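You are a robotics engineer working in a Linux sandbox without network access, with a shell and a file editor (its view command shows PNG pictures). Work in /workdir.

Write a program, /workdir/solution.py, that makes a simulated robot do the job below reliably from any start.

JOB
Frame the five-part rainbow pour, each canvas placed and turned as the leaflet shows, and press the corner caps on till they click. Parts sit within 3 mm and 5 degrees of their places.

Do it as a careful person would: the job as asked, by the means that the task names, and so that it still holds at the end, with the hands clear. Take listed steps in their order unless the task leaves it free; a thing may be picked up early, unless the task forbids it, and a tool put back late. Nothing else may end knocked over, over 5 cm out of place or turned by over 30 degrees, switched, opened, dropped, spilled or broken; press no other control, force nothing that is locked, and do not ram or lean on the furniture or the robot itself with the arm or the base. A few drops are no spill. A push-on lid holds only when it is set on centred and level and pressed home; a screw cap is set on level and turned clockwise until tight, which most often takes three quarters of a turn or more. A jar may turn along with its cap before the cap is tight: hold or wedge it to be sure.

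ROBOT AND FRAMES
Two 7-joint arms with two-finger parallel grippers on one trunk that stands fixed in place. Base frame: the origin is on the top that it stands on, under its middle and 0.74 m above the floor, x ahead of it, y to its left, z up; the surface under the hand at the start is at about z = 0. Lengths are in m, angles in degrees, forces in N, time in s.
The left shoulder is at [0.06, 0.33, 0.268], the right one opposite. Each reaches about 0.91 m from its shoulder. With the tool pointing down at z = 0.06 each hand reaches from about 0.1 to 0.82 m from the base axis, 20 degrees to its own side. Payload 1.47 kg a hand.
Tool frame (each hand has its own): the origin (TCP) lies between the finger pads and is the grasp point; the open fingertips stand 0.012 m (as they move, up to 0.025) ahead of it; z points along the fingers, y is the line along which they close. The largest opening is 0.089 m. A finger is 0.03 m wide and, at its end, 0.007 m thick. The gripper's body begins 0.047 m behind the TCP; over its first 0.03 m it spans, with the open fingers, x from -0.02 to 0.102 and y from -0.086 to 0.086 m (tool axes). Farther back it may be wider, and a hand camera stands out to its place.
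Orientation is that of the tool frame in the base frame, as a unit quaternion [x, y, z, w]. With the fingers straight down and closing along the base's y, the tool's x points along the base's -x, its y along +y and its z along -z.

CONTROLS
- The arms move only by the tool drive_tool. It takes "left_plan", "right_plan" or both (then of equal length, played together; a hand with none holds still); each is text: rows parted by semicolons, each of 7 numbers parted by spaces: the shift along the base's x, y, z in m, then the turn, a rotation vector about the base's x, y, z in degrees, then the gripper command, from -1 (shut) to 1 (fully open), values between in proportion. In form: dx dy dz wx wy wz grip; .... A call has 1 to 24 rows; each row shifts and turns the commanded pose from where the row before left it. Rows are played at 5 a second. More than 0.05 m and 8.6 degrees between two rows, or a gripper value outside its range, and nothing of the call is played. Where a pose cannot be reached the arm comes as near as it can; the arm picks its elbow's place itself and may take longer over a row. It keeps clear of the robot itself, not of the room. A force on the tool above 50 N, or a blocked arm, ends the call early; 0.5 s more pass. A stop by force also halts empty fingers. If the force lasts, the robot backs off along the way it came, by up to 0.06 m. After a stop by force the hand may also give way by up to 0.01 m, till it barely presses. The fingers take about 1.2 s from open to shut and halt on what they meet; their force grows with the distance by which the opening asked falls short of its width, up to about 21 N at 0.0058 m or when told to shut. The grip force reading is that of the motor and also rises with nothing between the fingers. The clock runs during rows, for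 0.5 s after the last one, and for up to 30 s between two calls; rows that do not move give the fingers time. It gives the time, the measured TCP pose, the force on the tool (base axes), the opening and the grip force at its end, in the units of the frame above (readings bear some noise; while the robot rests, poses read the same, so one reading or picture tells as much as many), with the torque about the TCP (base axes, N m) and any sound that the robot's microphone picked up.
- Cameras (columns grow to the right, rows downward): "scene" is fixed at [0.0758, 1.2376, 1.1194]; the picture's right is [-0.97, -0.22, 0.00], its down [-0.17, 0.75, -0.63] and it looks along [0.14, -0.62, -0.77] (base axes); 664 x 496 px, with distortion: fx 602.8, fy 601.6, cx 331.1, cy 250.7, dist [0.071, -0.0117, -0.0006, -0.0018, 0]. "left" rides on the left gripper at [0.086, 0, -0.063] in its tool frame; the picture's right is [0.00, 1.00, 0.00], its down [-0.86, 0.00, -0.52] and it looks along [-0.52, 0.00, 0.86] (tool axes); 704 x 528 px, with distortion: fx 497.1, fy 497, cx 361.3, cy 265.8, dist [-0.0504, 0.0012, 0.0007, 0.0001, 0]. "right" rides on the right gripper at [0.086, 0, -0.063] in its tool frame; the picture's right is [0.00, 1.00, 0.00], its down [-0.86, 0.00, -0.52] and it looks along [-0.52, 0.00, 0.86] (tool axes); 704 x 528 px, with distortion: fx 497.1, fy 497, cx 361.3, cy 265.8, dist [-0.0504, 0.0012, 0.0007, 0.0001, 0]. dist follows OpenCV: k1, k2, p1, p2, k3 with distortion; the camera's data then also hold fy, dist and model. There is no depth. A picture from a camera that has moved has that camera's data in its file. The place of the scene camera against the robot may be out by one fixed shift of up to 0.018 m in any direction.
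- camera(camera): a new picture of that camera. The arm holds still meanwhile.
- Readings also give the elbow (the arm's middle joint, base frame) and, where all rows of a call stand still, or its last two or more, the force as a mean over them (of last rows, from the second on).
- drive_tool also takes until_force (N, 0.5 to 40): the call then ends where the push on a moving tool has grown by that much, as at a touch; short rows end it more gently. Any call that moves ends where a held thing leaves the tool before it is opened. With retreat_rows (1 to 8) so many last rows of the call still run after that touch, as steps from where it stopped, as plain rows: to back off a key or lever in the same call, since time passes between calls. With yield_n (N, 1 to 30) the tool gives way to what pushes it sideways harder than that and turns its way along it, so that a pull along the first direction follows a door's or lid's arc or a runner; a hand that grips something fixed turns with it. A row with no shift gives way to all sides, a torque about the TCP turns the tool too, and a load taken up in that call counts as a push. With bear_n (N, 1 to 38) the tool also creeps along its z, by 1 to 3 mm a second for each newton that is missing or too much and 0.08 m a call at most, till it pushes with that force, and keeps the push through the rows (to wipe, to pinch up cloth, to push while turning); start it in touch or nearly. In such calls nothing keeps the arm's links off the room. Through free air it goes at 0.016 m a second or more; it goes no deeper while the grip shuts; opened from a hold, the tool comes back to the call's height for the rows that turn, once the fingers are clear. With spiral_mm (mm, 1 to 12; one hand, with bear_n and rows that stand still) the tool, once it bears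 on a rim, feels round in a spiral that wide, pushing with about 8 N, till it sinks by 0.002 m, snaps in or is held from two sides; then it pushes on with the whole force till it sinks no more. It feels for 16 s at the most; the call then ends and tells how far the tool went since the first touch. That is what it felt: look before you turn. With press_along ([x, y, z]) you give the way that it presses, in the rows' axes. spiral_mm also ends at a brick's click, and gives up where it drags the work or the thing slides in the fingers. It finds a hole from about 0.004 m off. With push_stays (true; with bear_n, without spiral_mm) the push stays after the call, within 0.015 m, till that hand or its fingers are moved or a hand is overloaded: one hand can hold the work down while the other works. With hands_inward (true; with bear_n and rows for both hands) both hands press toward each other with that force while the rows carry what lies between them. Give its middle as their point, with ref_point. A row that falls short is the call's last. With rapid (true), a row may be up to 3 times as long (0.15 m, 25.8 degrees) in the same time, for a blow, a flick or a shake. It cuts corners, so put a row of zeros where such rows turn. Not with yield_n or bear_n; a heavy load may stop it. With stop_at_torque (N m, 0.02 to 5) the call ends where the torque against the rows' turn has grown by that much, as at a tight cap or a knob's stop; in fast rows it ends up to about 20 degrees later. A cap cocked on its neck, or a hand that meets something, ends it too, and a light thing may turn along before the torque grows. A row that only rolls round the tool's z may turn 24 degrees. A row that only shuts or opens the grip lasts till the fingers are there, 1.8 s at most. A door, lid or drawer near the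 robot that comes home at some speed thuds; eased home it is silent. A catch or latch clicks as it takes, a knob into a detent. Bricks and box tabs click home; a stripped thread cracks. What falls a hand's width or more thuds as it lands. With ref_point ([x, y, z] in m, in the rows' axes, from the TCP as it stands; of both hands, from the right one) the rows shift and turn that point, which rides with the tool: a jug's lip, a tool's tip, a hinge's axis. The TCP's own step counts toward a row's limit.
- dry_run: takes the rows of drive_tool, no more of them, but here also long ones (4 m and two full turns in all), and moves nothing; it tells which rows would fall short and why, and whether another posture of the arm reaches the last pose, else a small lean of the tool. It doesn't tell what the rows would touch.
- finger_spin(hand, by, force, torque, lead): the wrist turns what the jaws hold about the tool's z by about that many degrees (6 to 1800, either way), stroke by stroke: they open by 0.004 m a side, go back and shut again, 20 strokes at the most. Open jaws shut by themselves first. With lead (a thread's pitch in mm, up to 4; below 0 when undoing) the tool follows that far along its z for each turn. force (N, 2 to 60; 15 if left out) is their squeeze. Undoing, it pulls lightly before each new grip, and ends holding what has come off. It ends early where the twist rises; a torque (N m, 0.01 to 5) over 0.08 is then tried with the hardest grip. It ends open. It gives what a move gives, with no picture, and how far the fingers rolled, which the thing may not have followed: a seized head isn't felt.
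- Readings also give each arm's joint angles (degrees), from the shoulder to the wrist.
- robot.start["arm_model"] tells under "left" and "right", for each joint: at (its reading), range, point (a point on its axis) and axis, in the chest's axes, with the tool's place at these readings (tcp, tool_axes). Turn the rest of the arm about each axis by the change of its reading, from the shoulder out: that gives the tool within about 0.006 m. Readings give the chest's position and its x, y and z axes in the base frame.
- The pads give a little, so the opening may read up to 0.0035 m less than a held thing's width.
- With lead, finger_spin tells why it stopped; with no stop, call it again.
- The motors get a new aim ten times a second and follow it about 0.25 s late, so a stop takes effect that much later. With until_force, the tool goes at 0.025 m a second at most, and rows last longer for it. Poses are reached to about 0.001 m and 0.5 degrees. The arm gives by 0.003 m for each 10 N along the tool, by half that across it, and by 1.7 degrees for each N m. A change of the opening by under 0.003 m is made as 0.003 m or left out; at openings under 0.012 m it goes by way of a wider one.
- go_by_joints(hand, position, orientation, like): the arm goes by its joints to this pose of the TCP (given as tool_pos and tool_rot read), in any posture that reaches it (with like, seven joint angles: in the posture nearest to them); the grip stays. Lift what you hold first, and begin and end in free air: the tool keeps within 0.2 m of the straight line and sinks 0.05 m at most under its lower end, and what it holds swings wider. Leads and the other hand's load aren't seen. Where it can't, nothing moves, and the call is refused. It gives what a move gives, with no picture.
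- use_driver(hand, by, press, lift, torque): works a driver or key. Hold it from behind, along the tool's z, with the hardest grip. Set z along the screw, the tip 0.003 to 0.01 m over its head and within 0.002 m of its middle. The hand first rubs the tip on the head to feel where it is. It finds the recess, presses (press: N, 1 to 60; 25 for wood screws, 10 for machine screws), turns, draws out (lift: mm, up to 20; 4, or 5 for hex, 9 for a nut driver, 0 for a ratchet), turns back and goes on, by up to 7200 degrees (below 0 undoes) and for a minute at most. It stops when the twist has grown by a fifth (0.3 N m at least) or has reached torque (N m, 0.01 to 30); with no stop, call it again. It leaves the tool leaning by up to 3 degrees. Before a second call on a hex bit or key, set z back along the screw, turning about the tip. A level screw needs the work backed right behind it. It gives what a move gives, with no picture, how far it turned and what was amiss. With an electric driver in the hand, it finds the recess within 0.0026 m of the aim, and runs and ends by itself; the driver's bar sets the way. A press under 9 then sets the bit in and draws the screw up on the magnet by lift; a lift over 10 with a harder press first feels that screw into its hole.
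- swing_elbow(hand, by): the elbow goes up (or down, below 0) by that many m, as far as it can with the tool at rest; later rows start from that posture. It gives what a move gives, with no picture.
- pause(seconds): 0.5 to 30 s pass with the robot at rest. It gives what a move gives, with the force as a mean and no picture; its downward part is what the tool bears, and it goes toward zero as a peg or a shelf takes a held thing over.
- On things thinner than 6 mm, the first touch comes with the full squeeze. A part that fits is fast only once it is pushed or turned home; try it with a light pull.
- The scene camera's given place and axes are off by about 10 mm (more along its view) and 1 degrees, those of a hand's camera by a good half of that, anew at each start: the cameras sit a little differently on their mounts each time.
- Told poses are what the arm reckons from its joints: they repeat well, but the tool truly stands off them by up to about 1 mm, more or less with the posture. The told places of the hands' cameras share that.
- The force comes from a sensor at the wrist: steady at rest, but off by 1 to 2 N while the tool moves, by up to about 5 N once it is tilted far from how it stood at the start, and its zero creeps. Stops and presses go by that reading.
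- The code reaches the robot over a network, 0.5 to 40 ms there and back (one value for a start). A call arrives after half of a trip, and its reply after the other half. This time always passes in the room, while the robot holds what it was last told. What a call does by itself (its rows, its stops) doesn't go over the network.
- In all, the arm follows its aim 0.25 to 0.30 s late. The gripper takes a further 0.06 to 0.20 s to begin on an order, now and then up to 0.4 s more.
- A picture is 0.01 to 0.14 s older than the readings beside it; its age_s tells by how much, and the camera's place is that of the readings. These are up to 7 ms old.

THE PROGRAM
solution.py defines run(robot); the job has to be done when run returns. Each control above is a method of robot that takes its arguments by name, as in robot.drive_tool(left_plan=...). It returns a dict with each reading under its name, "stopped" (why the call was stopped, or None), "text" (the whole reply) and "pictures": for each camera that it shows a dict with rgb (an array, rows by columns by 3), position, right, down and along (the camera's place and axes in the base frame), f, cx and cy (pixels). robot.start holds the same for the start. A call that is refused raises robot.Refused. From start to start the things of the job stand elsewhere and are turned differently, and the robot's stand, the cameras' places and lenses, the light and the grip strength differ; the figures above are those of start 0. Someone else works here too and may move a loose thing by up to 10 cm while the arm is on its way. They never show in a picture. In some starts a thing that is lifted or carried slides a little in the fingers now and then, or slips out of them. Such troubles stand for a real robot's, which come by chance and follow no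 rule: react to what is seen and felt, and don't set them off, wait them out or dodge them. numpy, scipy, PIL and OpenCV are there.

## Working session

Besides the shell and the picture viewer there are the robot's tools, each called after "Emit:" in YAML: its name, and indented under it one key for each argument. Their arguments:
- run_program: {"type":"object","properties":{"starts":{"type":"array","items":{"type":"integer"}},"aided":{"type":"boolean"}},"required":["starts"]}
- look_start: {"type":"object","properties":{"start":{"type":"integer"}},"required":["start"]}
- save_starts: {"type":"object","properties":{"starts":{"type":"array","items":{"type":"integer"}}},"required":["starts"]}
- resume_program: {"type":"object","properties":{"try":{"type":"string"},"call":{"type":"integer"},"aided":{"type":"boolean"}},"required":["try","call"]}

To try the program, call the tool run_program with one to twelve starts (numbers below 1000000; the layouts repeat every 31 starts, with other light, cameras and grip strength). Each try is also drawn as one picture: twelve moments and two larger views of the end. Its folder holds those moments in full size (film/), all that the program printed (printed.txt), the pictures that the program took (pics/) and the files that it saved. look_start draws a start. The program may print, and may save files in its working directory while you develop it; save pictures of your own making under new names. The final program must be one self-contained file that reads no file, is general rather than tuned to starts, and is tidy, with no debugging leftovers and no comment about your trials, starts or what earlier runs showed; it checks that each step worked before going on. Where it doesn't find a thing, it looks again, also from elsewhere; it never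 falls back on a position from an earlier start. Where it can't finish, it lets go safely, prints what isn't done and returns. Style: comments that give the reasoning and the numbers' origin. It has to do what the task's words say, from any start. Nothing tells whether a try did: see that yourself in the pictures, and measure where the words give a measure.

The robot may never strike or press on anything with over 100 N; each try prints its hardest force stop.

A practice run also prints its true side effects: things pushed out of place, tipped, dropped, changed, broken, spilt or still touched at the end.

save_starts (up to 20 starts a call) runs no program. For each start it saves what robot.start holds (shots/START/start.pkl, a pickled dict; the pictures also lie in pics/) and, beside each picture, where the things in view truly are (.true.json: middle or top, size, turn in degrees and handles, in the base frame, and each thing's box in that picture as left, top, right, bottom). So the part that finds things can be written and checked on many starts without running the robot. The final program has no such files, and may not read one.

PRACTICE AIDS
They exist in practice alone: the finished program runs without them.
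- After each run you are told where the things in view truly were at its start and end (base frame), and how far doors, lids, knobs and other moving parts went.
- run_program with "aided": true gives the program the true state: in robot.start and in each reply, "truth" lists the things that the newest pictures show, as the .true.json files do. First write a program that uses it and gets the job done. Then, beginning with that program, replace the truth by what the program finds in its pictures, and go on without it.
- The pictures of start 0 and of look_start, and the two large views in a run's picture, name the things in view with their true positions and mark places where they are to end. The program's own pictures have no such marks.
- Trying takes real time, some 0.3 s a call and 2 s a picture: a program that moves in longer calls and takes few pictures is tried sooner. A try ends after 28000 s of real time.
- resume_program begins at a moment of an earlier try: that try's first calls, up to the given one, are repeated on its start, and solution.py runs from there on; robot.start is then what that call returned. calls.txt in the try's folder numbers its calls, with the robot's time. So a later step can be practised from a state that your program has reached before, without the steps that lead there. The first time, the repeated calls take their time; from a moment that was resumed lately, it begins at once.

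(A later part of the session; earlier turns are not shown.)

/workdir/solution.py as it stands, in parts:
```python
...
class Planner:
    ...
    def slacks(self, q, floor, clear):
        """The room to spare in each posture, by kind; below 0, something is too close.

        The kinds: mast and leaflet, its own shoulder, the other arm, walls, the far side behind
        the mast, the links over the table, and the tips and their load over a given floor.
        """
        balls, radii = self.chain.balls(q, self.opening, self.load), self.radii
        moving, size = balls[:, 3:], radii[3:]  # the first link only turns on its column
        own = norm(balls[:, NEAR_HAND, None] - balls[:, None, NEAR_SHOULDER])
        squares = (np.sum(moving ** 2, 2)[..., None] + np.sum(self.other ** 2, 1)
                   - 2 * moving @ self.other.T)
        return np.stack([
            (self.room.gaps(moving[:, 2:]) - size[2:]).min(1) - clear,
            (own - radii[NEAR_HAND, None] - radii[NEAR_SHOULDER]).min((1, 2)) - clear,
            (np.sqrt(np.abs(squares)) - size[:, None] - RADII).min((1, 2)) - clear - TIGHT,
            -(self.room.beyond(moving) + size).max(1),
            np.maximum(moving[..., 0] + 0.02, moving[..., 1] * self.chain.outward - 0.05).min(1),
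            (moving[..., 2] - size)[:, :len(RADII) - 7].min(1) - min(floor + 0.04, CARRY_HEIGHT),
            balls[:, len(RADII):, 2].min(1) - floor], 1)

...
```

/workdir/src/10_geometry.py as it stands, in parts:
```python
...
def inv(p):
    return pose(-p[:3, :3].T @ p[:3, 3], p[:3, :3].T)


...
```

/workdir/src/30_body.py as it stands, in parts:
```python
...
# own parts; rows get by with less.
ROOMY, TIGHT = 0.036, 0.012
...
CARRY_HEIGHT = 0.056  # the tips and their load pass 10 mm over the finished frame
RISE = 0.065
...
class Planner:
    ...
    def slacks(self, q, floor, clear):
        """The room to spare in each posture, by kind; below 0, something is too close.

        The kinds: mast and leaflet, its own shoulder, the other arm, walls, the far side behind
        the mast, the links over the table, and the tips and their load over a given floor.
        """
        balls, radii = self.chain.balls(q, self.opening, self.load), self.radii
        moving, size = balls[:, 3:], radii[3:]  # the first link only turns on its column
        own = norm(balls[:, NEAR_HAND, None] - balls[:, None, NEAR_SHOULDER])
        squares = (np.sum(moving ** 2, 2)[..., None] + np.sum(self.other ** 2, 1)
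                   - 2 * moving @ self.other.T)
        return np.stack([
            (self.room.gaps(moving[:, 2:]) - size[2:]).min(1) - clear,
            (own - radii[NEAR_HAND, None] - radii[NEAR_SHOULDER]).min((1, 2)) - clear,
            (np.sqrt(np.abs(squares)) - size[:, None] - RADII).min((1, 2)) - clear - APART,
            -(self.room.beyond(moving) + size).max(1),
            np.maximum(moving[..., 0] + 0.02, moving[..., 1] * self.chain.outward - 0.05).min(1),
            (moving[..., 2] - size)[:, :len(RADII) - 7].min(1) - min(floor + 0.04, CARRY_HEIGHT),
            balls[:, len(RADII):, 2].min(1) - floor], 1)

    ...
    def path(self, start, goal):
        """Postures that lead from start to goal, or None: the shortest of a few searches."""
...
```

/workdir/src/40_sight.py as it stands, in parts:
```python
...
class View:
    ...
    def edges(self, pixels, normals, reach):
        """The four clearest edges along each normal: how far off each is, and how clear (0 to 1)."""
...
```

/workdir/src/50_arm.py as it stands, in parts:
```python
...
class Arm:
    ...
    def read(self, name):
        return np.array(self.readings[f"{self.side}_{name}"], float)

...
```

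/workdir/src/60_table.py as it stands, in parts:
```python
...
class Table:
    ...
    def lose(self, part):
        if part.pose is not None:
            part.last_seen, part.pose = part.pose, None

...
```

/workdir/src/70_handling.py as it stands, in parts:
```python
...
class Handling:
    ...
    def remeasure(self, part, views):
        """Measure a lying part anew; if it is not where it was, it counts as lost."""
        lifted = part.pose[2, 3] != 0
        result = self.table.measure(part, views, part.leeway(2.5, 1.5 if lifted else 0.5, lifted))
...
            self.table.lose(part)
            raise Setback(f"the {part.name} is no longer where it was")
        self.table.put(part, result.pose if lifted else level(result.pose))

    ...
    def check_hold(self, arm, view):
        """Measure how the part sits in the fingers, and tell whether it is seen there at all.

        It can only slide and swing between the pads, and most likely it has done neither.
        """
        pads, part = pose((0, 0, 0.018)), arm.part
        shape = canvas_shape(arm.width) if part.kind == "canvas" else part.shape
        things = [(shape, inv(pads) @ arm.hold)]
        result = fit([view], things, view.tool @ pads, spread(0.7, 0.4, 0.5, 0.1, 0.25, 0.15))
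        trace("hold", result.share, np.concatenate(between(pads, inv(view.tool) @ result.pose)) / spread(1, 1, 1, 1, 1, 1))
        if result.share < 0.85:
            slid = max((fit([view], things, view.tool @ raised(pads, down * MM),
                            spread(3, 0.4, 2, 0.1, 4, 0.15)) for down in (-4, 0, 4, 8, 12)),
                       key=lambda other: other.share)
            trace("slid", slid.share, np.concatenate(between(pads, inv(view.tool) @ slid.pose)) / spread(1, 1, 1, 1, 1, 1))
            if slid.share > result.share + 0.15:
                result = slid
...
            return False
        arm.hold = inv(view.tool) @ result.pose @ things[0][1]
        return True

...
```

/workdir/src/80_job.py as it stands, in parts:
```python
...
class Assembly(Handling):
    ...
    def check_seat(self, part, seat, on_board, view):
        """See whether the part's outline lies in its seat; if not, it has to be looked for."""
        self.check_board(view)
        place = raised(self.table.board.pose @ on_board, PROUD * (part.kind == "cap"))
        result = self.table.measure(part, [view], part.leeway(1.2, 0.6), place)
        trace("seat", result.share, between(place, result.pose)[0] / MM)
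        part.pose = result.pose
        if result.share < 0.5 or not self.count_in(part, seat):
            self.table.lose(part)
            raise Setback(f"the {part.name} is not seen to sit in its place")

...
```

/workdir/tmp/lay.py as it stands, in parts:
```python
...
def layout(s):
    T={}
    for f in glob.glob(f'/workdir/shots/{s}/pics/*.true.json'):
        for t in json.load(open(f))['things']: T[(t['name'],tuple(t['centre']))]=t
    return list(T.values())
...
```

```bash
cd /workdir && cat src/70_handling.py src/80_job.py
```

```text
# ---------------------------------------------------------------- picking up and carrying

# How each kind is held: the width between the pads; the opening to come down and to let go with,
# which fits the 16 mm between a canvas and a rail; the opening to hold with; the height of the
# tips over the part's foot; the headings; and places along the part with what each one costs.
# A canvas gives, and springs back slowly. It gets half the full squeeze; with less, the jaws hunt.
Grip = collections.namedtuple("Grip", "width loose tight tips headings offsets")
GRIPS = {
    "canvas": Grip(0.040, 0.057, 0.036, 0.003, (90, -90), {0: 0, 0.02: 0.5}),
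    "long rail": Grip(0.018, 0.022, 0, 0.007, (0, 180), {0: 0, 0.02: 0.8, 0.04: 2.5}),
    "short rail": Grip(0.018, 0.022, 0, 0.007, (0, 180), {0: 0, 0.025: 0.4, 0.05: 1.2}),
    "cap": Grip(0.016, 0.026, 0, 0.003, range(0, 360, 30), {0: 0}),
}
# Close to the robot or the leaflet, the tool leans about the line along which it closes.
LEANS = {0: 0, 12: 0.9, 24: 2.5, 36: 4.5}
Grasp = collections.namedtuple("Grasp", "cost tool")  # tool: its pose in the part's frame


def both_ways(costs):
    return [(s * value, cost) for value, cost in costs.items() for s in ((1, -1) if value else (1,))]


def grasps(kind):
    """The ways to hold a part, the cheapest first."""
    grip, found = GRIPS[kind], []
    for heading, (offset, a), (lean, b) in itertools.product(
            grip.headings, both_ways(grip.offsets), both_ways(LEANS)):
        # Leaning turns about the middle of the pads' touch, and lifts their low corner clear.
        touch = (grip.tips + 2 * SHAPES[kind].half[2]) / 2
        ahead = (touch - grip.tips - 0.015 * abs(np.sin(lean * DEG))) / np.cos(lean * DEG)
        found.append(Grasp(a + b, flat(0, 0, heading * DEG)
                           @ pose((offset, 0, touch), rot(1, lean * DEG) @ FINGERS_DOWN)
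                           @ pose((0, 0, ahead - fingertip(grip.width)))))
    return sorted(found, key=lambda grasp: grasp.cost)


def presses():
    """The ways to set the shut tips on a cap. Pushed on its rim, it cocks and jams; so flat tips
    cover its whole top, and leaning ones bear on its middle with their low edge."""
    ways = [(0.3 * abs(shift) / 0.005, 0, shift) for shift in span(0.005, 3)]
    ways += [(3 + cost, lean, 0.015 * np.sign(lean)) for lean, cost in both_ways(LEANS) if lean]
    return sorted((Grasp(cost, flat(0, 0, heading, 2 * SHAPES["cap"].half[2])
                         @ pose(turn=rot(1, lean * DEG) @ FINGERS_DOWN) @ pose((shift, 0, -fingertip(0))))
                   for cost, lean, shift in ways for heading in HEADINGS), key=lambda way: way.cost)


class Handling:
    """Takes parts from where they lie to where they are wanted."""

    def __init__(self, table):
        self.table, self.arms = table, table.arms
        self.costs = {}  # of strokes, kept while nothing moves

    def fingers_fit(self, part, tool):
        """Whether the fingers, loosely open round a part, keep 1.5 mm off all other parts."""
        points = [carry(p.pose, p.shape.skin) for p in self.table.known([part])
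                  if norm(p.pose[:2, 3] - tool[:2, 3]) < p.shape.half.max() + 0.1]
        points = carry(inv(tool), np.vstack(points + [UP]))
        return all(box_gap(points, centre, half).min() > 1.5 * MM
                   for centre, half, _ in fingers(GRIPS[part.kind].loose).boxes)

    def stroke(self, arm, part, grasp, place):
        """Posture and cost for an arm to hold a part so at a place; None if it cannot."""
        tool = place @ grasp.tool
        if norm((tool[:3, 3] - arm.chain.shoulder)[:2]) > 0.87 or not self.fingers_fit(part, tool):
            return None
        planner = arm.planner(GRIPS[part.kind].loose, part.shape, inv(grasp.tool), other_rests=True)
        return planner.stroke(tool)

    def cost(self, arm, part, grasp, place):
        key = (arm.side, part.kind, *np.round(place @ grasp.tool, 3).ravel())
        if key not in self.costs:
            stroke = self.stroke(arm, part, grasp, place)
            stretch = norm((place[:3, 3] - arm.chain.shoulder)[:2]) - 0.5  # stretched, it is soft
            self.costs[key] = stroke[1] + 3 * max(stretch, 0) if stroke else np.inf
        return self.costs[key]

    def best_move(self, part, *stations, ways=None):
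        """The cheapest (cost, arm, grasp, places) that serves one of each station's places."""
        best = (np.inf, None, None, None)
        for grasp, arm in itertools.product(ways or grasps(part.kind), self.arms):
            cost, places = grasp.cost, []
            for station in stations:
                if cost >= best[0] - 0.3:
                    break
                costs = [self.cost(arm, part, grasp, place) for place in station]
                cost, places = cost + min(costs), places + [station[np.argmin(costs)]]
            else:
                best = min(best, (cost, arm, grasp, places), key=lambda move: move[0])
        return best

    def hover(self, arm, part, grasp, place):
        stroke = self.stroke(arm, part, grasp, place)
        if stroke is None:
            raise Setback(f"the {arm.side} arm cannot get at the {part.name}")
        arm.travel(stroke[0], over(place @ grasp.tool))

    def remeasure(self, part, views):
        """Measure a lying part anew; if it is not where it was, it counts as lost."""
        lifted = part.pose[2, 3] != 0
        result = self.table.measure(part, views, part.leeway(2.5, 1.5 if lifted else 0.5, lifted))
        if result.share < 0.6:
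            self.table.lose(part)
            raise Setback(f"the {part.name} is no longer where it was")
        self.table.put(part, result.pose if lifted else level(result.pose))

    def pick(self, arm, part, grasp):
        grip, views = GRIPS[part.kind], []
        if part.kind == "long rail":  # from over its middle, the camera sees neither end
            end = min(carry(part.pose, grid((-PIN_X, PIN_X), 0, 0.01)),
                      key=lambda p: abs(norm((p - arm.chain.shoulder)[:2]) - 0.42))
            heading = yaw_of(part.pose @ grasp.tool)
            views = [self.table.look_at(end + grid(span(0.012, 2), span(0.012, 2), 0), 0.17, [arm],
                                        heading + DEG * span(40, 5))]
        if arm.opening > grip.loose:
            arm.grip(grip.loose)
        self.hover(arm, part, grasp, part.pose)
        arm.grip(grip.loose)
        view = arm.look()
        self.remeasure(part, [view])
        if views and views[0]:
            self.remeasure(part, views + [view])
        goal = part.pose @ grasp.tool
        arm.drive(raised(goal, 0.025))
        if arm.feel(goal, 6):
            self.table.lose(part)
            raise Setback(f"the fingers met something on their way down to the {part.name}")
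        arm.grip(grip.tight)
        if not arm.holds or abs(arm.width - grip.width) > 3 * MM:
            self.table.lose(part)
            raise Setback(f"the fingers did not close on the {part.name}")
        # The jaws centre the part and turn it square; along them it stays where it lay.
        shift, turn = between(inv(grasp.tool), inv(arm.pose) @ part.pose)
        arm.part, arm.hold = part, inv(grasp.tool)
        arm.hold = pose(arm.hold[:3, 3] + shift * (1, 0, 1), rot(1, turn[1]) @ arm.hold[:3, :3])
        self.table.lose(part)
        arm.withdraw()

    def free_place(self, part, holders):
        """The nearest free place where each of these (arm, grasp) can hold the part with ease."""
        near = (part.last_seen if part.pose is None else part.pose)[:3, 3]
        spots = grid(np.arange(0.15, 0.7, 0.025), span(0.7, 57), 0)
        reach = [norm((spots - arm.chain.shoulder)[:, :2]) for arm, _ in holders]
        spots = spots[np.argsort(0.15 * norm(spots - near) + np.abs(np.array(reach) - 0.4).max(0))]
        places = (flat(x, y, yaw) for x, y, _ in spots for yaw in np.arange(8) * 45 * DEG)
        best = np.inf, None
        for count, place in enumerate(p for p in places if self.table.has_room(part, p)):
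            cost = sum(self.cost(arm, part, grasp, place) for arm, grasp in holders)
            best = min(best, (cost, place), key=lambda offer: offer[0])
            if best[0] < 0.02 * count or count > 1500:  # the longer it takes, the less choosy
                break
        if best[1] is None:
            raise Setback(f"there is no free place for the {part.name}")
        return best[1]

    def lay_down(self, arm, place):
        part = arm.part
        self.hover(arm, part, Grasp(0, inv(arm.hold)), place)
        self.check_hold(arm, arm.look())
        arm.drive(raised(place, 0.02) @ inv(arm.hold))
        arm.feel(place @ inv(arm.hold), 4)
        self.let_go(arm)

    def let_go(self, arm):
        part = arm.part
        self.table.put(part, arm.pose @ arm.hold)
        arm.grip(GRIPS[part.kind].loose)
        arm.part = None
        arm.withdraw()

    def check_hold(self, arm, view):
        """Measure how the part sits in the fingers, and tell whether it is seen there at all.

        It can only slide and swing between the pads, and most likely it has done neither.
        """
        pads, part = pose((0, 0, 0.018)), arm.part
        shape = canvas_shape(arm.width) if part.kind == "canvas" else part.shape
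        things = [(shape, inv(pads) @ arm.hold)]
        result = fit([view], things, view.tool @ pads, spread(0.7, 0.4, 0.5, 0.1, 0.25, 0.15))
        trace("hold", result.share, np.concatenate(between(pads, inv(view.tool) @ result.pose)) / spread(1, 1, 1, 1, 1, 1))
        if result.share < 0.85:
            slid = max((fit([view], things, view.tool @ raised(pads, down * MM),
                            spread(3, 0.4, 2, 0.1, 4, 0.15)) for down in (-4, 0, 4, 8, 12)),
                       key=lambda other: other.share)
            trace("slid", slid.share, np.concatenate(between(pads, inv(view.tool) @ slid.pose)) / spread(1, 1, 1, 1, 1, 1))
            if slid.share > result.share + 0.15:
                result = slid
        if result.share > 0.4:
            arm.hold = inv(view.tool) @ result.pose @ things[0][1]
        return result.share > 0.4

    def check_board(self, view):
        """Measure the board with all that sits on it, and then alone: the parts have some play."""
        table, board = self.table, self.table.board
        result = table.measure(board, [view], spread(2, 2, 0.5, yaw=0.4), level(board.pose),
                               blur=0.35 * MM)
        trace("board", result.share, np.concatenate(between(board.pose, result.pose))[[0, 1, 2, 5]] / (MM, MM, MM, DEG))
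        if result.share < 0.45:
            table.lose(board)
            raise Setback("the board is no longer where it was")
        alone = fit([view], [(board.shape, ALONE)], result.pose, spread(0.8, 0.8, 0.3, yaw=0.15),
                    table.hiders([view], [board]))
        trace("alone", alone.share, np.concatenate(between(result.pose, alone.pose))[[0, 1, 2, 5]] / (MM, MM, MM, DEG), alone.pose[:3, 3] / MM, yaw_of(alone.pose) / DEG)
        table.put(board, alone.pose if alone.share > 0.6 else result.pose)


# ---------------------------------------------------------------- fitting the parts

# How high over its seat a part first meets its block or pins, and the turns that leave it alike.
ENTRY = {"canvas": BLOCK_TOP - BOARD_TOP, "long rail": PIN_TOP - BOARD_TOP,
         "short rail": PIN_TOP - BOARD_TOP - RAIL_HEIGHT / 2,
         "cap": PIN_TOP - BOARD_TOP - RAIL_HEIGHT}
# How high over its seat it is let go. A canvas only sinks over its block once it has sprung back
# from the grip; a cap slips on freely till 2 mm are left, and would then slide in the fingers.
RELEASE = {"canvas": ENTRY["canvas"] - MM, "long rail": 0.5 * MM, "short rail": 0.5 * MM,
           "cap": 2.5 * MM}
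ALIKE = {"canvas": (0,), "long rail": (0, 180), "short rail": (0, 180), "cap": range(0, 360, 30)}
PROUD = 1.5 * MM  # a cap stands this high till it is pressed


def rubs_on_pins(shape):
    """Small moves that bring a part's holes over their pins, in groups with a check after each."""
    if not shape.holes:  # a cap: a spiral with 1.2 mm between its points and between its turns
        return [[pose(0.19 * MM * a * rot(2, a)[0])] for a in np.sqrt(12.6 * np.arange(20))]
    turn = max(1.4 * MM / shape.holes[1][0], 0.55 * DEG)  # the arm's least turn is 0.5 degrees
    return [[ALONE], [flat(0, 0, s * turn) for s in (1, 1, -1, -1, 0)],
            [flat(0, s * 1.3 * MM) for s in (1, 1, -1, -1, 0)]]


class Assembly(Handling):
    """Sets parts into their seats on the board."""

    def places(self, part, seat):
        return [self.table.board.pose @ seat.pose @ flat(0, 0, turn * DEG)
                for turn in ALIKE[part.kind]]

    def sight(self, arm, on_board):
        """Measure the held part and the board in one picture, so that the camera's own errors
        drop out, and return the part's place."""
        view, table = arm.look(), self.table
        if not self.check_hold(arm, view):
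            raise Setback(f"the {arm.part.name} does not lie in the fingers as it should")
        self.check_board(view)
        place = table.board.pose @ on_board
        if arm.part.kind == "cap":  # by now, little but the pin itself shows of the board
            pin = fit([view], [(PIN_END, ALONE)], place, spread(1, 1))
            trace("pin", pin.share, (inv(place) @ pin.pose)[:3, 3] / MM, pin.pose[:3, 3] / MM)
            if pin.share > 0.6:
                place = pin.pose
        return place

    def set_in(self, arm, seat, place):
        part, on_board = arm.part, inv(self.table.board.pose) @ place
        self.hover(arm, part, Grasp(0, inv(arm.hold)), place)
        place = self.sight(arm, on_board)
        for along in (0, 1, -1, 2, -2, 0, 3, -3)[:3 if part.kind == "cap" else None]:
            arm.drive(raised(place, ENTRY[part.kind] + 0.014) @ inv(arm.hold))  # pin just in sight
            place = entered = self.sight(arm, on_board) @ flat(along * MM, 0)
            if part.kind != "canvas":  # a block's rounded edges take a canvas from 2 mm off
                entered = self.ease(arm, place, ENTRY[part.kind], rubs_on_pins(part.shape))
            if entered is not None:
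                break
        else:
            raise Setback(f"the {part.name} does not find its way onto the pins")
        if part.kind == "short rail":  # its shoulders can catch on the long rails' laps
            entered = self.ease(arm, entered, RAIL_HEIGHT / 2,
                                [[flat(along * MM, 0)] for along in (0, 1, -1, 2, -2, 3, -3)])
            if entered is None:
                raise Setback("the short rail does not go between the long ones")
        arm.feel(raised(entered, RELEASE[part.kind]) @ inv(arm.hold), 6)
        height = (inv(place) @ arm.pose @ arm.hold)[2, 3]
        trace("down", (inv(place) @ arm.pose @ arm.hold)[:3, 3] / MM)
        if height > RELEASE[part.kind] + 3.5 * MM:
            raise Setback(f"the {part.name} does not go down into its place")
        if part.kind == "long rail":  # set outward against its pins, it leaves the short rails room
            outward = self.table.board.pose[:3, 1] * np.sign(seat.pose[1, 3])
            arm.drive(pose(1.6 * MM * outward) @ arm.aim)
        self.let_go(arm)
        self.check_seat(part, seat, on_board, arm.look())

    def ease(self, arm, place, height, rubs):
        """Ease the held part past what it meets at a height; returns where it got by, or None.

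        A hole takes its pin from about 0.7 mm off, and the arm misses its aim by nearly as much.
        So the part is lowered by 2 mm more, and as long as it bears on something, it is rubbed
        about under that light push. Once it hangs free, 2 mm more have to be free as well.
        """
        above, on = raised(place, height + 3.5 * MM), raised(place, height - 2.2 * MM)
        free = arm.line_up(above @ inv(arm.hold))
        trace("above", (inv(above) @ arm.pose @ arm.hold)[:3, 3] / MM)
        for rub in rubs:
            for goals, most in (([on @ move for move in rub], 1.0),
                                ([raised(on @ rub[-1], -2 * MM)], 1.6)):
                load = arm.weigh(*(goal @ inv(arm.hold) for goal in goals)) - free
                trace("peck" if most == 1 else " deep", rub[-1][:2, 3] / MM, (inv(on) @ arm.pose @ arm.hold)[:3, 3] / MM, load[:3] @ place[:3, :3], load[3:] @ place[:3, 1])
                # Resting, the readings scatter by 0.3 N and 0.04 N m. A pin that the hole's wall
                # leans on bears some load by friction; one end of a rail shows best by its torque.
                most += 0.5 * norm(load[:2])
                tipping = abs(load[3:] @ place[:3, 1]) * (arm.part.kind != "cap")
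                if load[2] > most or tipping > 0.11 * most:
                    break
            else:
                return pose(0.4 * MM * load[:3] * (1, 1, 0)) @ place @ rub[-1]  # eased off the wall
        arm.drive(above @ rub[-1] @ inv(arm.hold))
        return None

    def check_seat(self, part, seat, on_board, view):
        """See whether the part's outline lies in its seat; if not, it has to be looked for."""
        self.check_board(view)
        place = raised(self.table.board.pose @ on_board, PROUD * (part.kind == "cap"))
        result = self.table.measure(part, [view], part.leeway(1.2, 0.6), place)
        trace("seat", result.share, between(place, result.pose)[0] / MM)
        part.pose = result.pose
        if result.share < 0.7 or not self.count_in(part, seat):
            self.table.lose(part)
            raise Setback(f"the {part.name} is not seen to sit in its place")

    def count_in(self, part, seat):
        """Take a part as seated if no corner of it is more than the task's 3 mm off."""
        table, proud = self.table, PROUD * (part.kind == "cap" and not seat.pressed)
        corners = box_corners(part.shape.centre, part.shape.half * (UP if part.kind == "cap" else 1))
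        for place in self.places(part, seat):
            play = inv(raised(place, proud)) @ part.pose
            if norm(carry(play, corners) - corners).max() < 3 * MM:
                x, y = np.clip(play[:2, 3], -0.6 * MM, 0.6 * MM)  # all that blocks and pins allow
                seat.part, part.pose = part, place @ flat(x, y, z=proud)
                table.seated[part] = inv(table.board.pose) @ part.pose
                return True
        return False

    def press(self, seat):
        """Press a cap home with the shut fingertips, harder and harder till it clicks."""
        cap = seat.part
        _, arm, way, _ = self.best_move(cap, [cap.pose], ways=presses())
        if arm is None:
            raise Setback("no arm gets at a cap to press it")
        arm.grip(GRIPS["cap"].loose)
        self.hover(arm, cap, way, cap.pose)
        view = arm.look()
        self.check_board(view)
        seen = self.table.measure(cap, [view], spread(1, 1, 0.5))
        goal = (seen.pose if seen.share > 0.6 else cap.pose) @ way.tool
        arm.grip(0)
        high, clicks = arm.aim, arm.clicks
        arm.drive(raised(goal, 0.01))
        free, force, top = arm.line_up(raised(goal, 4 * MM))[:3], np.zeros(3), goal
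        # Push fits take up to 35 N, and the robot stops by itself at 50 N. The arm gives by
        # 0.4 mm a newton along the tool; giving way sideways keeps the push straight.
        for _ in range(20):
            goal = pose((*(0.12 * MM * force[:2]), -min(2.5, 0.4 * (45 - norm(force))) * MM)) @ goal
            force = arm.weigh(goal)[:3] - free
            trace("press", way.cost, (arm.pose - top)[:3, 3] / MM, force)
            if arm.clicks > clicks or norm(force) > 42:
                break
        arm.drive(raised(arm.pose, 6 * MM), high)
        if arm.clicks == clicks:
            raise Setback("a cap did not click")
        seat.pressed = True
        self.table.seated[cap] = seat.pose


# ---------------------------------------------------------------- the job

class Job:
    def __init__(self, robot):
        self.room, readings = Room(), dict(robot.start)
        self.arms = [Arm(robot, side, self.room, readings) for side in ("left", "right")]
        self.arms[0].other, self.arms[1].other = self.arms[::-1]
        self.room.widen([arm.pose[:3, 3] for arm in self.arms])
        self.table = Table(self.arms, self.room)
        self.hands = Assembly(self.table)
        self.steps = leaflet_steps()
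        self.surveyed = False

    def open_seats(self):
        """The seats still to be done in the leaflet's earliest unfinished step."""
        steps = ([seat for seat in step if not seat.done] for step in self.steps)
        return next((seats for seats in steps if seats), [])

    def survey(self):
        table = self.table
        if self.room.leaflet is None:  # till it is found, the hands stay above its height
            for arm in self.arms:
                arm.drive(raised(arm.aim, max(LEAFLET[2] + 0.07 - arm.aim[2, 3], 0)), step=0.04)
        self.find_board()
        for arm in self.arms:
            if not arm.calibrated:
                table.calibrate(arm)
        table.search(table.parts, reuse=True)
        self.surveyed = True

    def find_board(self):
        board = self.table.board
        if board.pose is None:
            if not self.table.search([board]):
                raise Setback("the board or the leaflet is not to be found")
            # The bare board is the same both ways round: its top is the side toward the leaflet's.
            if not self.table.seated and abs(wrap(yaw_of(inv(self.room.leaflet) @ board.pose))) > np.pi / 2:
                self.table.put(board, board.pose @ flat(0, 0, np.pi))

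    def advance(self):
        """Do the next thing that the state of the table calls for."""
        table, hands = self.table, self.hands
        hands.costs.clear()
        for arm in self.arms:
            self.free_hand(arm)
        if not self.surveyed:
            self.survey()
        self.find_board()
        seats = self.open_seats()
        for seat in seats:
            if seat.part:
                return hands.press(seat)
        parts = [p for p in table.parts if p not in table.seated and p.name in [s.name for s in seats]]
        for part in parts:
            if part.pose is None:
                around = (table.board.pose if part.last_seen is None else part.last_seen)[:2, 3]
                if not table.search([part], around):
                    raise Setback(f"a {part.name} is not to be found")
        pairs = [(part, seat) for part in parts for seat in seats if part.name == seat.name]
        moves = [hands.best_move(part, [part.pose], hands.places(part, seat)) for part, seat in pairs]
        (cost, arm, grasp, places), (part, seat) = min(zip(moves, pairs), key=lambda m: m[0][0])
        if cost > 3:
            take, give = hands.best_move(part, [part.pose]), hands.best_move(part, hands.places(part, seat))
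            trace("relay?", cost, take[0], give[0])
            if not np.isfinite(take[0] + give[0]):
                raise Setback(f"no arm gets at the {part.name} or its place")
            if cost > take[0] + give[0] + 3:  # worth laying it down and taking it anew
                place = hands.free_place(part, [take[1:3], give[1:3]])
                trace("== relay", part.name, take[1].side, give[1].side, place[:2, 3])
                hands.pick(take[1], part, take[2])
                return hands.lay_down(take[1], place)
        trace("==", part.name, arm.side, cost, grasp.cost)
        hands.pick(arm, part, grasp)
        hands.set_in(arm, seat, places[1])

    def free_hand(self, arm):
        """After a setback: lift the hand clear, and lay down what it still holds."""
        if arm.part and not arm.holds:
            arm.part.last_seen, arm.part = arm.pose, None
        if not arm.part and arm.opening < arm.width - MM:
            arm.grip(arm.width + 0.01)
        if arm.pose[2, 3] < 0.085:
            arm.drive(raised(arm.aim, 0.1 - arm.aim[2, 3]))
        if arm.part:
            self.hands.lay_down(arm, self.hands.free_place(arm.part, [(arm, Grasp(0, inv(arm.hold)))]))

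    def finish(self):
        for arm in self.arms:
            try:
                self.free_hand(arm)
                arm.travel(arm.rest())
            except Setback as setback:
                print("While clearing the hands:", setback)
        left = [seat.name for step in self.steps for seat in step if not seat.done]
        print("Not done: " + ", ".join(left) if left else "The frame is finished.")


def run(robot):
    job, setbacks = Job(robot), 0
    while job.open_seats() and setbacks < 8:
        try:
            job.advance()
        except Setback as setback:
            print("Setback:", setback)
            setbacks += 1
    job.finish()
```

```bash
cd /workdir && cat tmp/dev_head.py tmp/e_job.py tmp/off.py tmp/lg.sh tmp/pk2.py; cat tmp/dry.py
```

```text
# ======== DEV
import pickle, time
np.set_printoptions(precision=2, suppress=True, linewidth=200)
TRUTH={};NV=[0];JOB=[]
def allparts(t): return [t.board,t.tape]+t.parts
def dump(j):
    P=allparts(j.table);ix=lambda p:None if p is None else P.index(p)
    return dict(parts=[(p.pose,p.last_seen) for p in P],seated={ix(p):o for p,o in j.table.seated.items()},top=j.table.top,room=dict(j.room.__dict__),surveyed=j.surveyed,
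      arms=[dict(mount=a.mount,calibrated=a.calibrated,aim=a.aim,opening=a.opening,hold=a.hold,part=ix(a.part),refused=list(a.refused)) for a in j.arms],seats=[(ix(s.part),s.pressed) for st in j.steps for s in st])
def restore(j,d):
    P=allparts(j.table);ob=lambda i:None if i is None else P[i]
    for p,(a,b) in zip(P,d['parts']): p.pose,p.last_seen=a,b
    j.table.seated={P[i]:o for i,o in d['seated'].items()};j.table.top=d['top'];j.room.__dict__.update(d['room']);j.surveyed=d['surveyed']
    for a,x in zip(j.arms,d['arms']): a.__dict__.update(x);a.part=ob(x['part'])
    for s,(i,pr) in zip([s for st in j.steps for s in st],d['seats']): s.part,s.pressed=ob(i),pr
def tname(t): return t['name'].replace(' mini','').replace('frame ','').replace('corner ','').replace('backboard','board').replace('masking ','')
class Spy:
    def __init__(s,r): s.r=r;s.start=r.start;s.Refused=r.Refused;s.last=r.start;s.n=0
    def __getattr__(s,k):
        def f(**a):
            try: r=getattr(s.r,k)(**a)
            except s.Refused as e: print('   REFUSED',k,np.round(a.get('position',0),3),np.round(a.get('like',0)),'from',s.last[a.get('hand','left')+'_joint angles'],str(e)[:200]);raise
            s.n+=1
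            if k=='camera':
                pickle.dump((r,dict(s.last,state=dump(JOB[0]) if JOB else None,call=s.n)),open(f'v{NV[0]}.pkl','wb'));NV[0]+=1
                for t in r.get('truth') or []: TRUTH[tname(t),tuple(t['centre'])]=t
            else:
                s.last=r;h=a.get('hand') or ('left' if 'left_plan' in a else 'right')
                open('moves.txt','a').write(' '.join(map(str,(s.n,r['clock'],k[:5],h[0],r[h+'_tool_pos'],'w',r[h+'_grip_width'],'g',r[h+'_grip_force'],'F',r[h+'_force'],r.get('heard') or '',(r['stopped'] or '')[:70])))+'\n')
            return r
        return f
def setup(robot):
    robot=Spy(robot);room=Room();rd=dict(robot.start);arms=[Arm(robot,s,room,rd) for s in('left','right')];arms[0].other,arms[1].other=arms[::-1]
    room.widen([a.pose[:3,3] for a in arms]);return robot,room,arms,Table(arms,room)
def report(table):
    o=[]
    for p in [table.board]+table.parts:
        c=[t for (n,_),t in TRUTH.items() if n==p.name]
        if p.pose is None: o.append(p.name+' MISSING')
        elif c:
            e=min(norm(p.pose[:2,3]-t['centre'][:2]) for t in c);o.append('%.1f'%(e/MM) if e<.003 else '%s OFF %.0f'%(p.name,e/MM))
    print('errors',' '.join(o))
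def trace(*a): print('   v%d'%(NV[0]-1),*[('%.2f'%x if isinstance(x,float) else x) for x in a])
def begin(robot):
    robot,room,arms,table=setup(robot)
    for a in arms: a.drive(raised(a.aim,max(0.34-a.aim[2,3],0)))
    table.search([table.board])
    for a in arms:
        table.calibrate(a);d=inv(MOUNT)@a.mount;print(d[:3,3]/MM,between(np.eye(4),d)[1]/DEG,table.board.pose[:2,3]/MM,yaw_of(table.board.pose)/DEG)
    table.search(table.parts,reuse=True);print('views',NV[0],'clock',robot.last['clock']);report(table)
    if abs(wrap(yaw_of(table.board.pose)-yaw_of(room.leaflet)))>np.pi/2: table.put(table.board,table.board.pose@flat(0,0,np.pi))
    return robot,room,arms,table
def extra(l): return [x for x in l['text'].split('\n') if not x.startswith(('left_','right_','chest','clock')) and 'allow' not in x]
_run=run;_init=Job.__init__;_adv=Job.advance;STATES={}
def init(j,robot):
    import glob
    _init(j,robot);JOB[:]=[j]
    if robot.start['clock']>1:  # resumed: newest state that was saved at this clock and pose
        for f in sorted(glob.glob('/workdir/runs/*/states.pkl'))[::-1]:
            c=[d for (t,l,r),d in pickle.load(open(f,'rb')).items() if abs(t-robot.start['clock'])<15 and norm(np.array(l+r)-(robot.start['left_tool_pos']+robot.start['right_tool_pos']))<.002]
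            if c: restore(j,c[-1]);print('resumed from',f);break
        else: raise SystemExit('no state')
def adv(j):
    l=j.arms[0].readings;STATES[l['clock'],tuple(l['left_tool_pos']),tuple(l['right_tool_pos'])]=dump(j);pickle.dump(STATES,open('states.pkl','wb'))
    trace('advance call',j.arms[0].robot.n,'t',l['clock']);return _adv(j)
Job.__init__=init;Job.advance=adv
def run(robot):
    import io,sys,traceback
    out=sys.stdout;sys.stdout=open('log.txt','w',buffering=1);t=time.process_time()
    if 'left_tool_pos' not in robot.start: robot.start=robot.pause(seconds=.5)
    try: _run(Spy(robot))
    except Exception: traceback.print_exc(file=sys.stdout)
    sys.stdout=out;L=[l for l in open('log.txt').read().split('\n') if l and not l.startswith(('   v','   REF','A view'))];print('\n'.join(l[:110] for l in L[-6:]),'cpu %.0f'%(time.process_time()-t))
exec(open('/workdir/tmp/load.py').read())
from lay import layout
class FA:
    def __init__(s,side): s.side=side;s.mount=MOUNT.copy();s.chain=Chain(side);s.calibrated=False
def mkview(pic,l,arm):
    h=arm.side;arm.pose=pose(l[h+'_tool_pos'],Rotation.from_quat(l[h+'_tool_rot']).as_matrix());arm.width=l[h+'_grip_width'];B=[]
    for s in('left','right'):
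        c=Chain(s);b=list(zip(c.balls(np.array(l[s+'_joint angles'])*DEG*c.signs,l[s+'_grip_width']),RADII));B+=b[:-9] if s==h else b
    return View(pic,arm,B)
def loadview(f,arms):
    r,l=pickle.load(open(f,'rb'));h=list(r['pictures'])[0];return mkview(r['pictures'][h],l,arms[h])
PAL=np.zeros((256,3),'u1')
for i in range(256):
    cs=[c for b,c in((PLAIN,(200,200,200)),(DARK,(70,70,70)),(WOOD,(40,100,170)),(RED,(0,0,255)),(YELLOW,(0,255,255)),(GREEN,(0,200,0)),(BLUE,(255,0,0)),(PURPLE,(200,0,160))) if i&b]
    if cs: PAL[i]=np.mean(cs,0)
def draw(im,v,shape,T,col=(0,255,0)):
    u=outline_in(v,[(shape,np.eye(4))],inv(v.camera)@T,[])[1]
    for p in u: cv2.circle(im,tuple(np.rint(p).astype(int)),1,col,-1)
def sheet(ims,cols,sc,f='/workdir/tmp/a.png'):
    ims=[cv2.resize(i,None,fx=sc,fy=sc,interpolation=cv2.INTER_AREA) for i in ims]
    while len(ims)%cols: ims.append(ims[0]*0)
    cv2.imwrite(f,np.vstack([np.hstack(ims[i:i+cols]) for i in range(0,len(ims),cols)]))
def tname(t): return t['name'].replace(' mini','').replace('frame ','').replace('corner ','').replace('backboard','board').replace('masking ','')
exec(open('/workdir/tmp/dev_head.py').read())
class NoRobot:
    class Refused(Exception): pass
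def at(d,s,n):
    """job and view as they stood at picture n of run d"""
    r,l=pickle.load(open(f'/workdir/runs/{d:03d}_start{s}/v{n}.pkl','rb'));R=NoRobot();R.start=l;R.camera=lambda camera:r
    j=Job(R);restore(j,l['state']);a=[a for a in j.arms if a.side in r['pictures']][0];j.truth=r.get('truth');return j,a,a.look()
def zoom(v,things,c,half=80,sc=4):
    u=np.clip(np.rint(v.pixels(np.array([c]))[0]).astype(int),half,np.array(v.size)-half)-half
    im=cv2.resize(v.rgb[u[1]:u[1]+2*half,u[0]:u[0]+2*half,::-1],None,fx=sc,fy=sc,interpolation=cv2.INTER_CUBIC)
    for p in outline_in(v,things,inv(v.camera),[])[1]: cv2.circle(im,tuple(np.rint((p-u+.5)*sc-.5).astype(int)),1,(0,255,0),-1)
    return im
#!/bin/sh
# lg.sh RUN START [regex] [width]
cat /workdir/runs/$(printf %03d $1)_start$2/log.txt | sed 's/  */ /g;s/\[ /[/g;s/ \]/]/g' | grep -E "${3:-.}" | cut -c1-${4:-150}
import sys,pickle,cv2,numpy as np
cols,sc=int(sys.argv[1]),float(sys.argv[2]);ims=[]
for a in sys.argv[3:]:
    d,s,ns=a.split(':')
    for n in ns.split(','):
        r,l=pickle.load(open(f'/workdir/runs/{int(d):03d}_start{s}/v{n}.pkl','rb'));im=list(r['pictures'].values())[0]['rgb'][...,::-1]
        im=cv2.resize(im,None,fx=sc,fy=sc,interpolation=cv2.INTER_AREA);cv2.putText(im,f'{s}:{n}',(2,14),0,.5,(255,0,255),1);ims.append(im)
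while len(ims)%cols: ims.append(ims[0]*0)
cv2.imwrite('/workdir/tmp/a.png',np.vstack([np.hstack(ims[i:i+cols]) for i in range(0,len(ims),cols)]))
import sys,glob,re;sys.path.insert(0,'/workdir/tmp')
exec(open('/workdir/tmp/load.py').read())
from lay import layout
import time,pickle
def tname(t): return t['name'].replace(' mini','').replace('frame ','').replace('corner ','').replace('backboard','board').replace('masking ','')
LOG=[]
def trace(*a):
    if a[0]=='==' and a[3]>3.5: LOG.append('%s %s%.1f'%(a[1][:5],a[2][0],a[3]))
    if a[0]=='== relay': LOG.append('RELAY %s %s>%s'%(a[1][:5],a[2][0],a[3][0]))
class Fake:
    class Refused(Exception): pass
    def __init__(s,st): s.start=st;s.n=0
    def go_by_joints(s,hand,position,orientation,like):
        s.n+=1
        if abs(like[4])>100 and position[2]<.14 and LOG[-1:]!=['flip']: LOG.append('flip')
        return {hand+'_tool_pos':position,hand+'_tool_rot':orientation,hand+'_joint angles':like,'stopped':None}
def pick(h,arm,part,grasp):
    arm.readings[arm.side+'_grip_width']=arm.opening=GRIPS[part.kind].loose;h.hover(arm,part,grasp,part.pose);arm.part,arm.hold=part,inv(grasp.tool);h.table.lose(part)
def lay(h,arm,place):
    p=arm.part;h.hover(arm,p,Grasp(0,inv(arm.hold)),place);arm.part=None;h.table.put(p,place);return p
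def set_in(h,arm,seat,place):
    p=lay(h,arm,place);seat.part=p;h.table.seated[p]=inv(h.table.board.pose)@place
def press(h,seat):
    c,arm,way,_=h.best_move(seat.part,[seat.part.pose],ways=presses())
    if arm is None: raise Setback('no press')
    r=norm((seat.part.pose[:3,3]-arm.chain.shoulder)[:2])
    if c>2.5 or r>.62: LOG.append('press %s%.1f/%.1f r%.2f'%(arm.side[0],c,way.cost,r))
    h.hover(arm,seat.part,way,seat.part.pose);seat.pressed=True
Assembly.pick=pick;Assembly.lay_down=lay;Assembly.set_in=set_in;Assembly.press=press
def fh(j,arm):
    if arm.part: arm.part.pose=arm.part.last_seen;arm.part=None
Job.free_hand=fh
for s in map(int,sys.argv[1:]) if sys.argv[1:] else range(31):
    st=pickle.load(open(f'/workdir/shots/{s}/start.pkl','rb'));j=Job(Fake(st));j.surveyed=True;T=j.table;LOG.clear();t0=time.process_time();L=flat(.70,.34,-88*DEG);worst=0
    for t in layout(s):
        P=flat(*t['centre'][:2],t['yaw']*DEG);n=tname(t)
        if n=='leaflet': L=P
        else: T.put([p for p in [T.board,T.tape]+T.parts if p.name==n and p.pose is None][0],P)
    j.room.set_leaflet(L)
    if abs(wrap(yaw_of(inv(L)@T.board.pose)))>np.pi/2: T.put(T.board,T.board.pose@flat(0,0,np.pi))
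    for k,p in enumerate([p for p in T.parts if p.pose is None]): T.put(p,flat(.4,-.35-.1*k))
    n=0
    while j.open_seats() and n<4:
        t1=time.process_time()
        try: j.advance()
        except Setback as e: LOG.append('SETBACK '+str(e));n+=1
        worst=max(worst,time.process_time()-t1)
    print(s,'cpu%.0f/%.0f'%(time.process_time()-t0,worst),', '.join(LOG),flush=True)
```

```bash
cd /workdir && python3 - <<'E'
import re
def sub(f,a,b,c=1):
    s=open(f).read();assert s.count(a)>=1,(f,a);open(f,'w').write(s.replace(a,b) if c==0 else s.replace(a,b,c))
sub('src/80_job.py','if result.share < 0.7 or not self.count_in','if result.share < 0.5 or not self.count_in')
sub('src/70_handling.py','''        if result.share < 0.6:
            self.table.lose(part)''','''        if result.share < SURE[part.kind]:
            self.table.lose(part)''')
sub('src/70_handling.py','''        if result.share > 0.4:
            arm.hold = inv(view.tool) @ result.pose @ things[0][1]
        return result.share > 0.4''','''        if result.share < SURE[part.kind] - 0.08:  # the fingers shade some of its edges
            return False
        arm.hold = inv(view.tool) @ result.pose @ things[0][1]
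        return True''')
sub('src/70_handling.py','''Grasp = collections.namedtuple("Grasp", "cost tool")  # tool: its pose in the part's frame
''','''Grasp = collections.namedtuple("Grasp", "cost tool")  # tool: its pose in the part's frame
# The share of its outline that has to lie on edges. A rail that is 10 mm off still shows 0.6.
SURE = {"canvas": 0.55, "long rail": 0.72, "short rail": 0.72, "cap": 0.5}
''')
sub('src/30_body.py','.min((1, 2)) - clear - TIGHT,','.min((1, 2)) - clear - APART,')
sub('src/30_body.py','''ROOMY, TIGHT = 0.036, 0.012
''','''ROOMY, TIGHT = 0.036, 0.012
APART = 0.03  # between the two arms, the robot's guard wants this much more
''')
E
cat tmp/t33.py; cat tmp/lay.py | head -30; (time python3 tmp/dry.py 0 11 15 20 24 30) 2>&1 | tail -12
```

```text
import sys;sys.argv=sys.argv[:1]
exec(open('/workdir/tmp/dry.py').read().split("for s in map(int")[0])
np.set_printoptions(precision=0,suppress=True,linewidth=200)
def mk(s):
    st=pickle.load(open(f'/workdir/shots/{s}/start.pkl','rb'));j=Job(Fake(st));T=j.table
    for t in layout(s):
        P=flat(*t['centre'][:2],t['yaw']*DEG);n=tname(t)
        if n=='leaflet': L=P
        else: T.put([p for p in [T.board,T.tape]+T.parts if p.name==n and p.pose is None][0],P)
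    j.room.set_leaflet(L)
    if abs(wrap(yaw_of(inv(L)@T.board.pose)))>np.pi/2: T.put(T.board,T.board.pose@flat(0,0,np.pi))
    return j
for s in (20,24):
    j=mk(s);print(s,j.table.board.pose[:2,3]/MM,yaw_of(j.table.board.pose)/DEG)
    for st in j.steps:
        for seat in st:
            p=[p for p in j.table.parts if p.name==seat.name][0];pl=j.hands.places(p,seat) if 'yellow' not in p.name else [p.pose];c,a,g,_=j.hands.best_move(p,pl)
            if c<4: continue
            print(seat.name,pl[0][:2,3]/MM,'%.1f'%c)
            if np.isfinite(c): continue
            R=[]
            for a in j.arms:
                for g in grasps(p.kind):
                    for place in pl[:2]:
                        P=a.planner(GRIPS[p.kind].loose,p.shape,inv(g.tool),True);o=[]
                        for tool,fl in((place@g.tool,-.004),(over(place@g.tool),.056)):
                            q=a.chain.postures(tool)
                            if len(q): S=P.slacks(q,fl,TIGHT);k=S.min(1).argmax();o.append((S[k].min(),S[k]/MM,q[k]/DEG))
                        if len(o)==2: R.append((min(o,key=lambda x:x[0]),a.side,g.cost))
            for side in('left','right'):
                for r in sorted([r for r in R if r[1]==side],key=lambda r:-r[0][0])[:2]: print('   ',r[1],r[2],r[0][1],r[0][2])
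import json,glob,pickle,numpy as np,cv2
def layout(s):
    T={}
    for f in glob.glob(f'/workdir/shots/{s}/pics/*.true.json'):
        for t in json.load(open(f))['things']: T[(t['name'],tuple(t['centre']))]=t
    return list(T.values())
if __name__=='__main__':
    ims=[]
    C={'red':(0,0,255),'yellow':(0,200,230),'green':(0,160,0),'blue':(255,0,0),'purple':(160,0,130),'frame':(60,60,60),'long':(40,100,170),'short':(40,100,170),'corner':(0,140,200),'masking':(255,150,100)}
    for s in range(31):
        im=np.full((290,390,3),255,'u1');P=lambda x,y:(int(210-y*230),int(235-x*230))
        for t in layout(s):
            a=np.radians(t['yaw']);R=np.array([[np.cos(a),-np.sin(a)],[np.sin(a),np.cos(a)]])
            c=np.array([[-1,-1],[1,-1],[1,1],[-1,1]])*np.array(t['size'][:2])/2@R.T+t['centre'][:2]
            cv2.fillPoly(im,[np.array([P(*p) for p in c])],C.get(t['name'].split()[0],(200,200,200)))
        for c,r in(((.06,.33),.063),((.06,-.33),.063),((0,0),.045)): cv2.circle(im,P(*c),int(r*230),(0,0,0),1)
        cv2.putText(im,f'{s} n={len(layout(s))}',(3,14),0,0.5,(255,0,255),1);im[-1]=im[:,-1]=0;ims.append(im)
    while len(ims)%5: ims.append(ims[0]*0)
    cv2.imwrite('tmp/lay.png',np.vstack([np.hstack(ims[i:i+5]) for i in range(0,len(ims),5)]))
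0 cpu5/1 
11 cpu16/4 long  r4.3, cap l5.0, press l4.3/0.3 r0.12, flip
15 cpu15/3 red c l3.7, yello l4.0, flip, long  l5.1, press l4.1/0.3 r0.12, flip
20 cpu18/3 red c l3.5, flip, green r6.6, long  l8.2, short l5.5, press l3.2/0.0 r0.16, flip
24 cpu26/4 RELAY yello l>l, long  l5.7, short l3.9, cap l7.2, press l9.3/7.5 r0.09
30 cpu11/2 green l6.2, flip, long  l4.6, flip, press l3.3/0.0 r0.20, flip

real	1m30.927s
user	1m30.743s
sys	0m0.300s
```

```bash
cd /workdir && python3 - <<'E'
import sys;sys.path.insert(0,'tmp')
from lay import *
ims=[]
C={'red':(0,0,255),'yellow':(0,200,230),'green':(0,160,0),'blue':(255,0,0),'purple':(160,0,130),'frame':(60,60,60),'long':(40,100,170),'short':(40,100,170),'corner':(0,140,200),'masking':(255,150,100)}
for s in (11,15,20,24,30,8):
    im=np.full((400,520,3),255,'u1');P=lambda x,y:(int(330-y*400),int(350-x*400))
    for t in layout(s):
        a=np.radians(t['yaw']);R=np.array([[np.cos(a),-np.sin(a)],[np.sin(a),np.cos(a)]])
        c=np.array([[-1,-1],[1,-1],[1,1],[-1,1]])*np.array(t['size'][:2])/2@R.T+t['centre'][:2]
        cv2.fillPoly(im,[np.array([P(*p) for p in c])],C.get(t['name'].split()[0],(200,200,200)))
    for c,r in(((.06,.33),.063),((.06,-.33),.063),((0,0),.045)): cv2.circle(im,P(*c),int(r*400),(0,0,0),1)
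    cv2.putText(im,f'{s}',(3,14),0,0.5,(255,0,255),1);im[-1]=im[:,-1]=0;ims.append(im)
cv2.imwrite('tmp/a.png',np.vstack([np.hstack(ims[i:i+3]) for i in range(0,len(ims),3)]))
E
```

```text
(no output)
```

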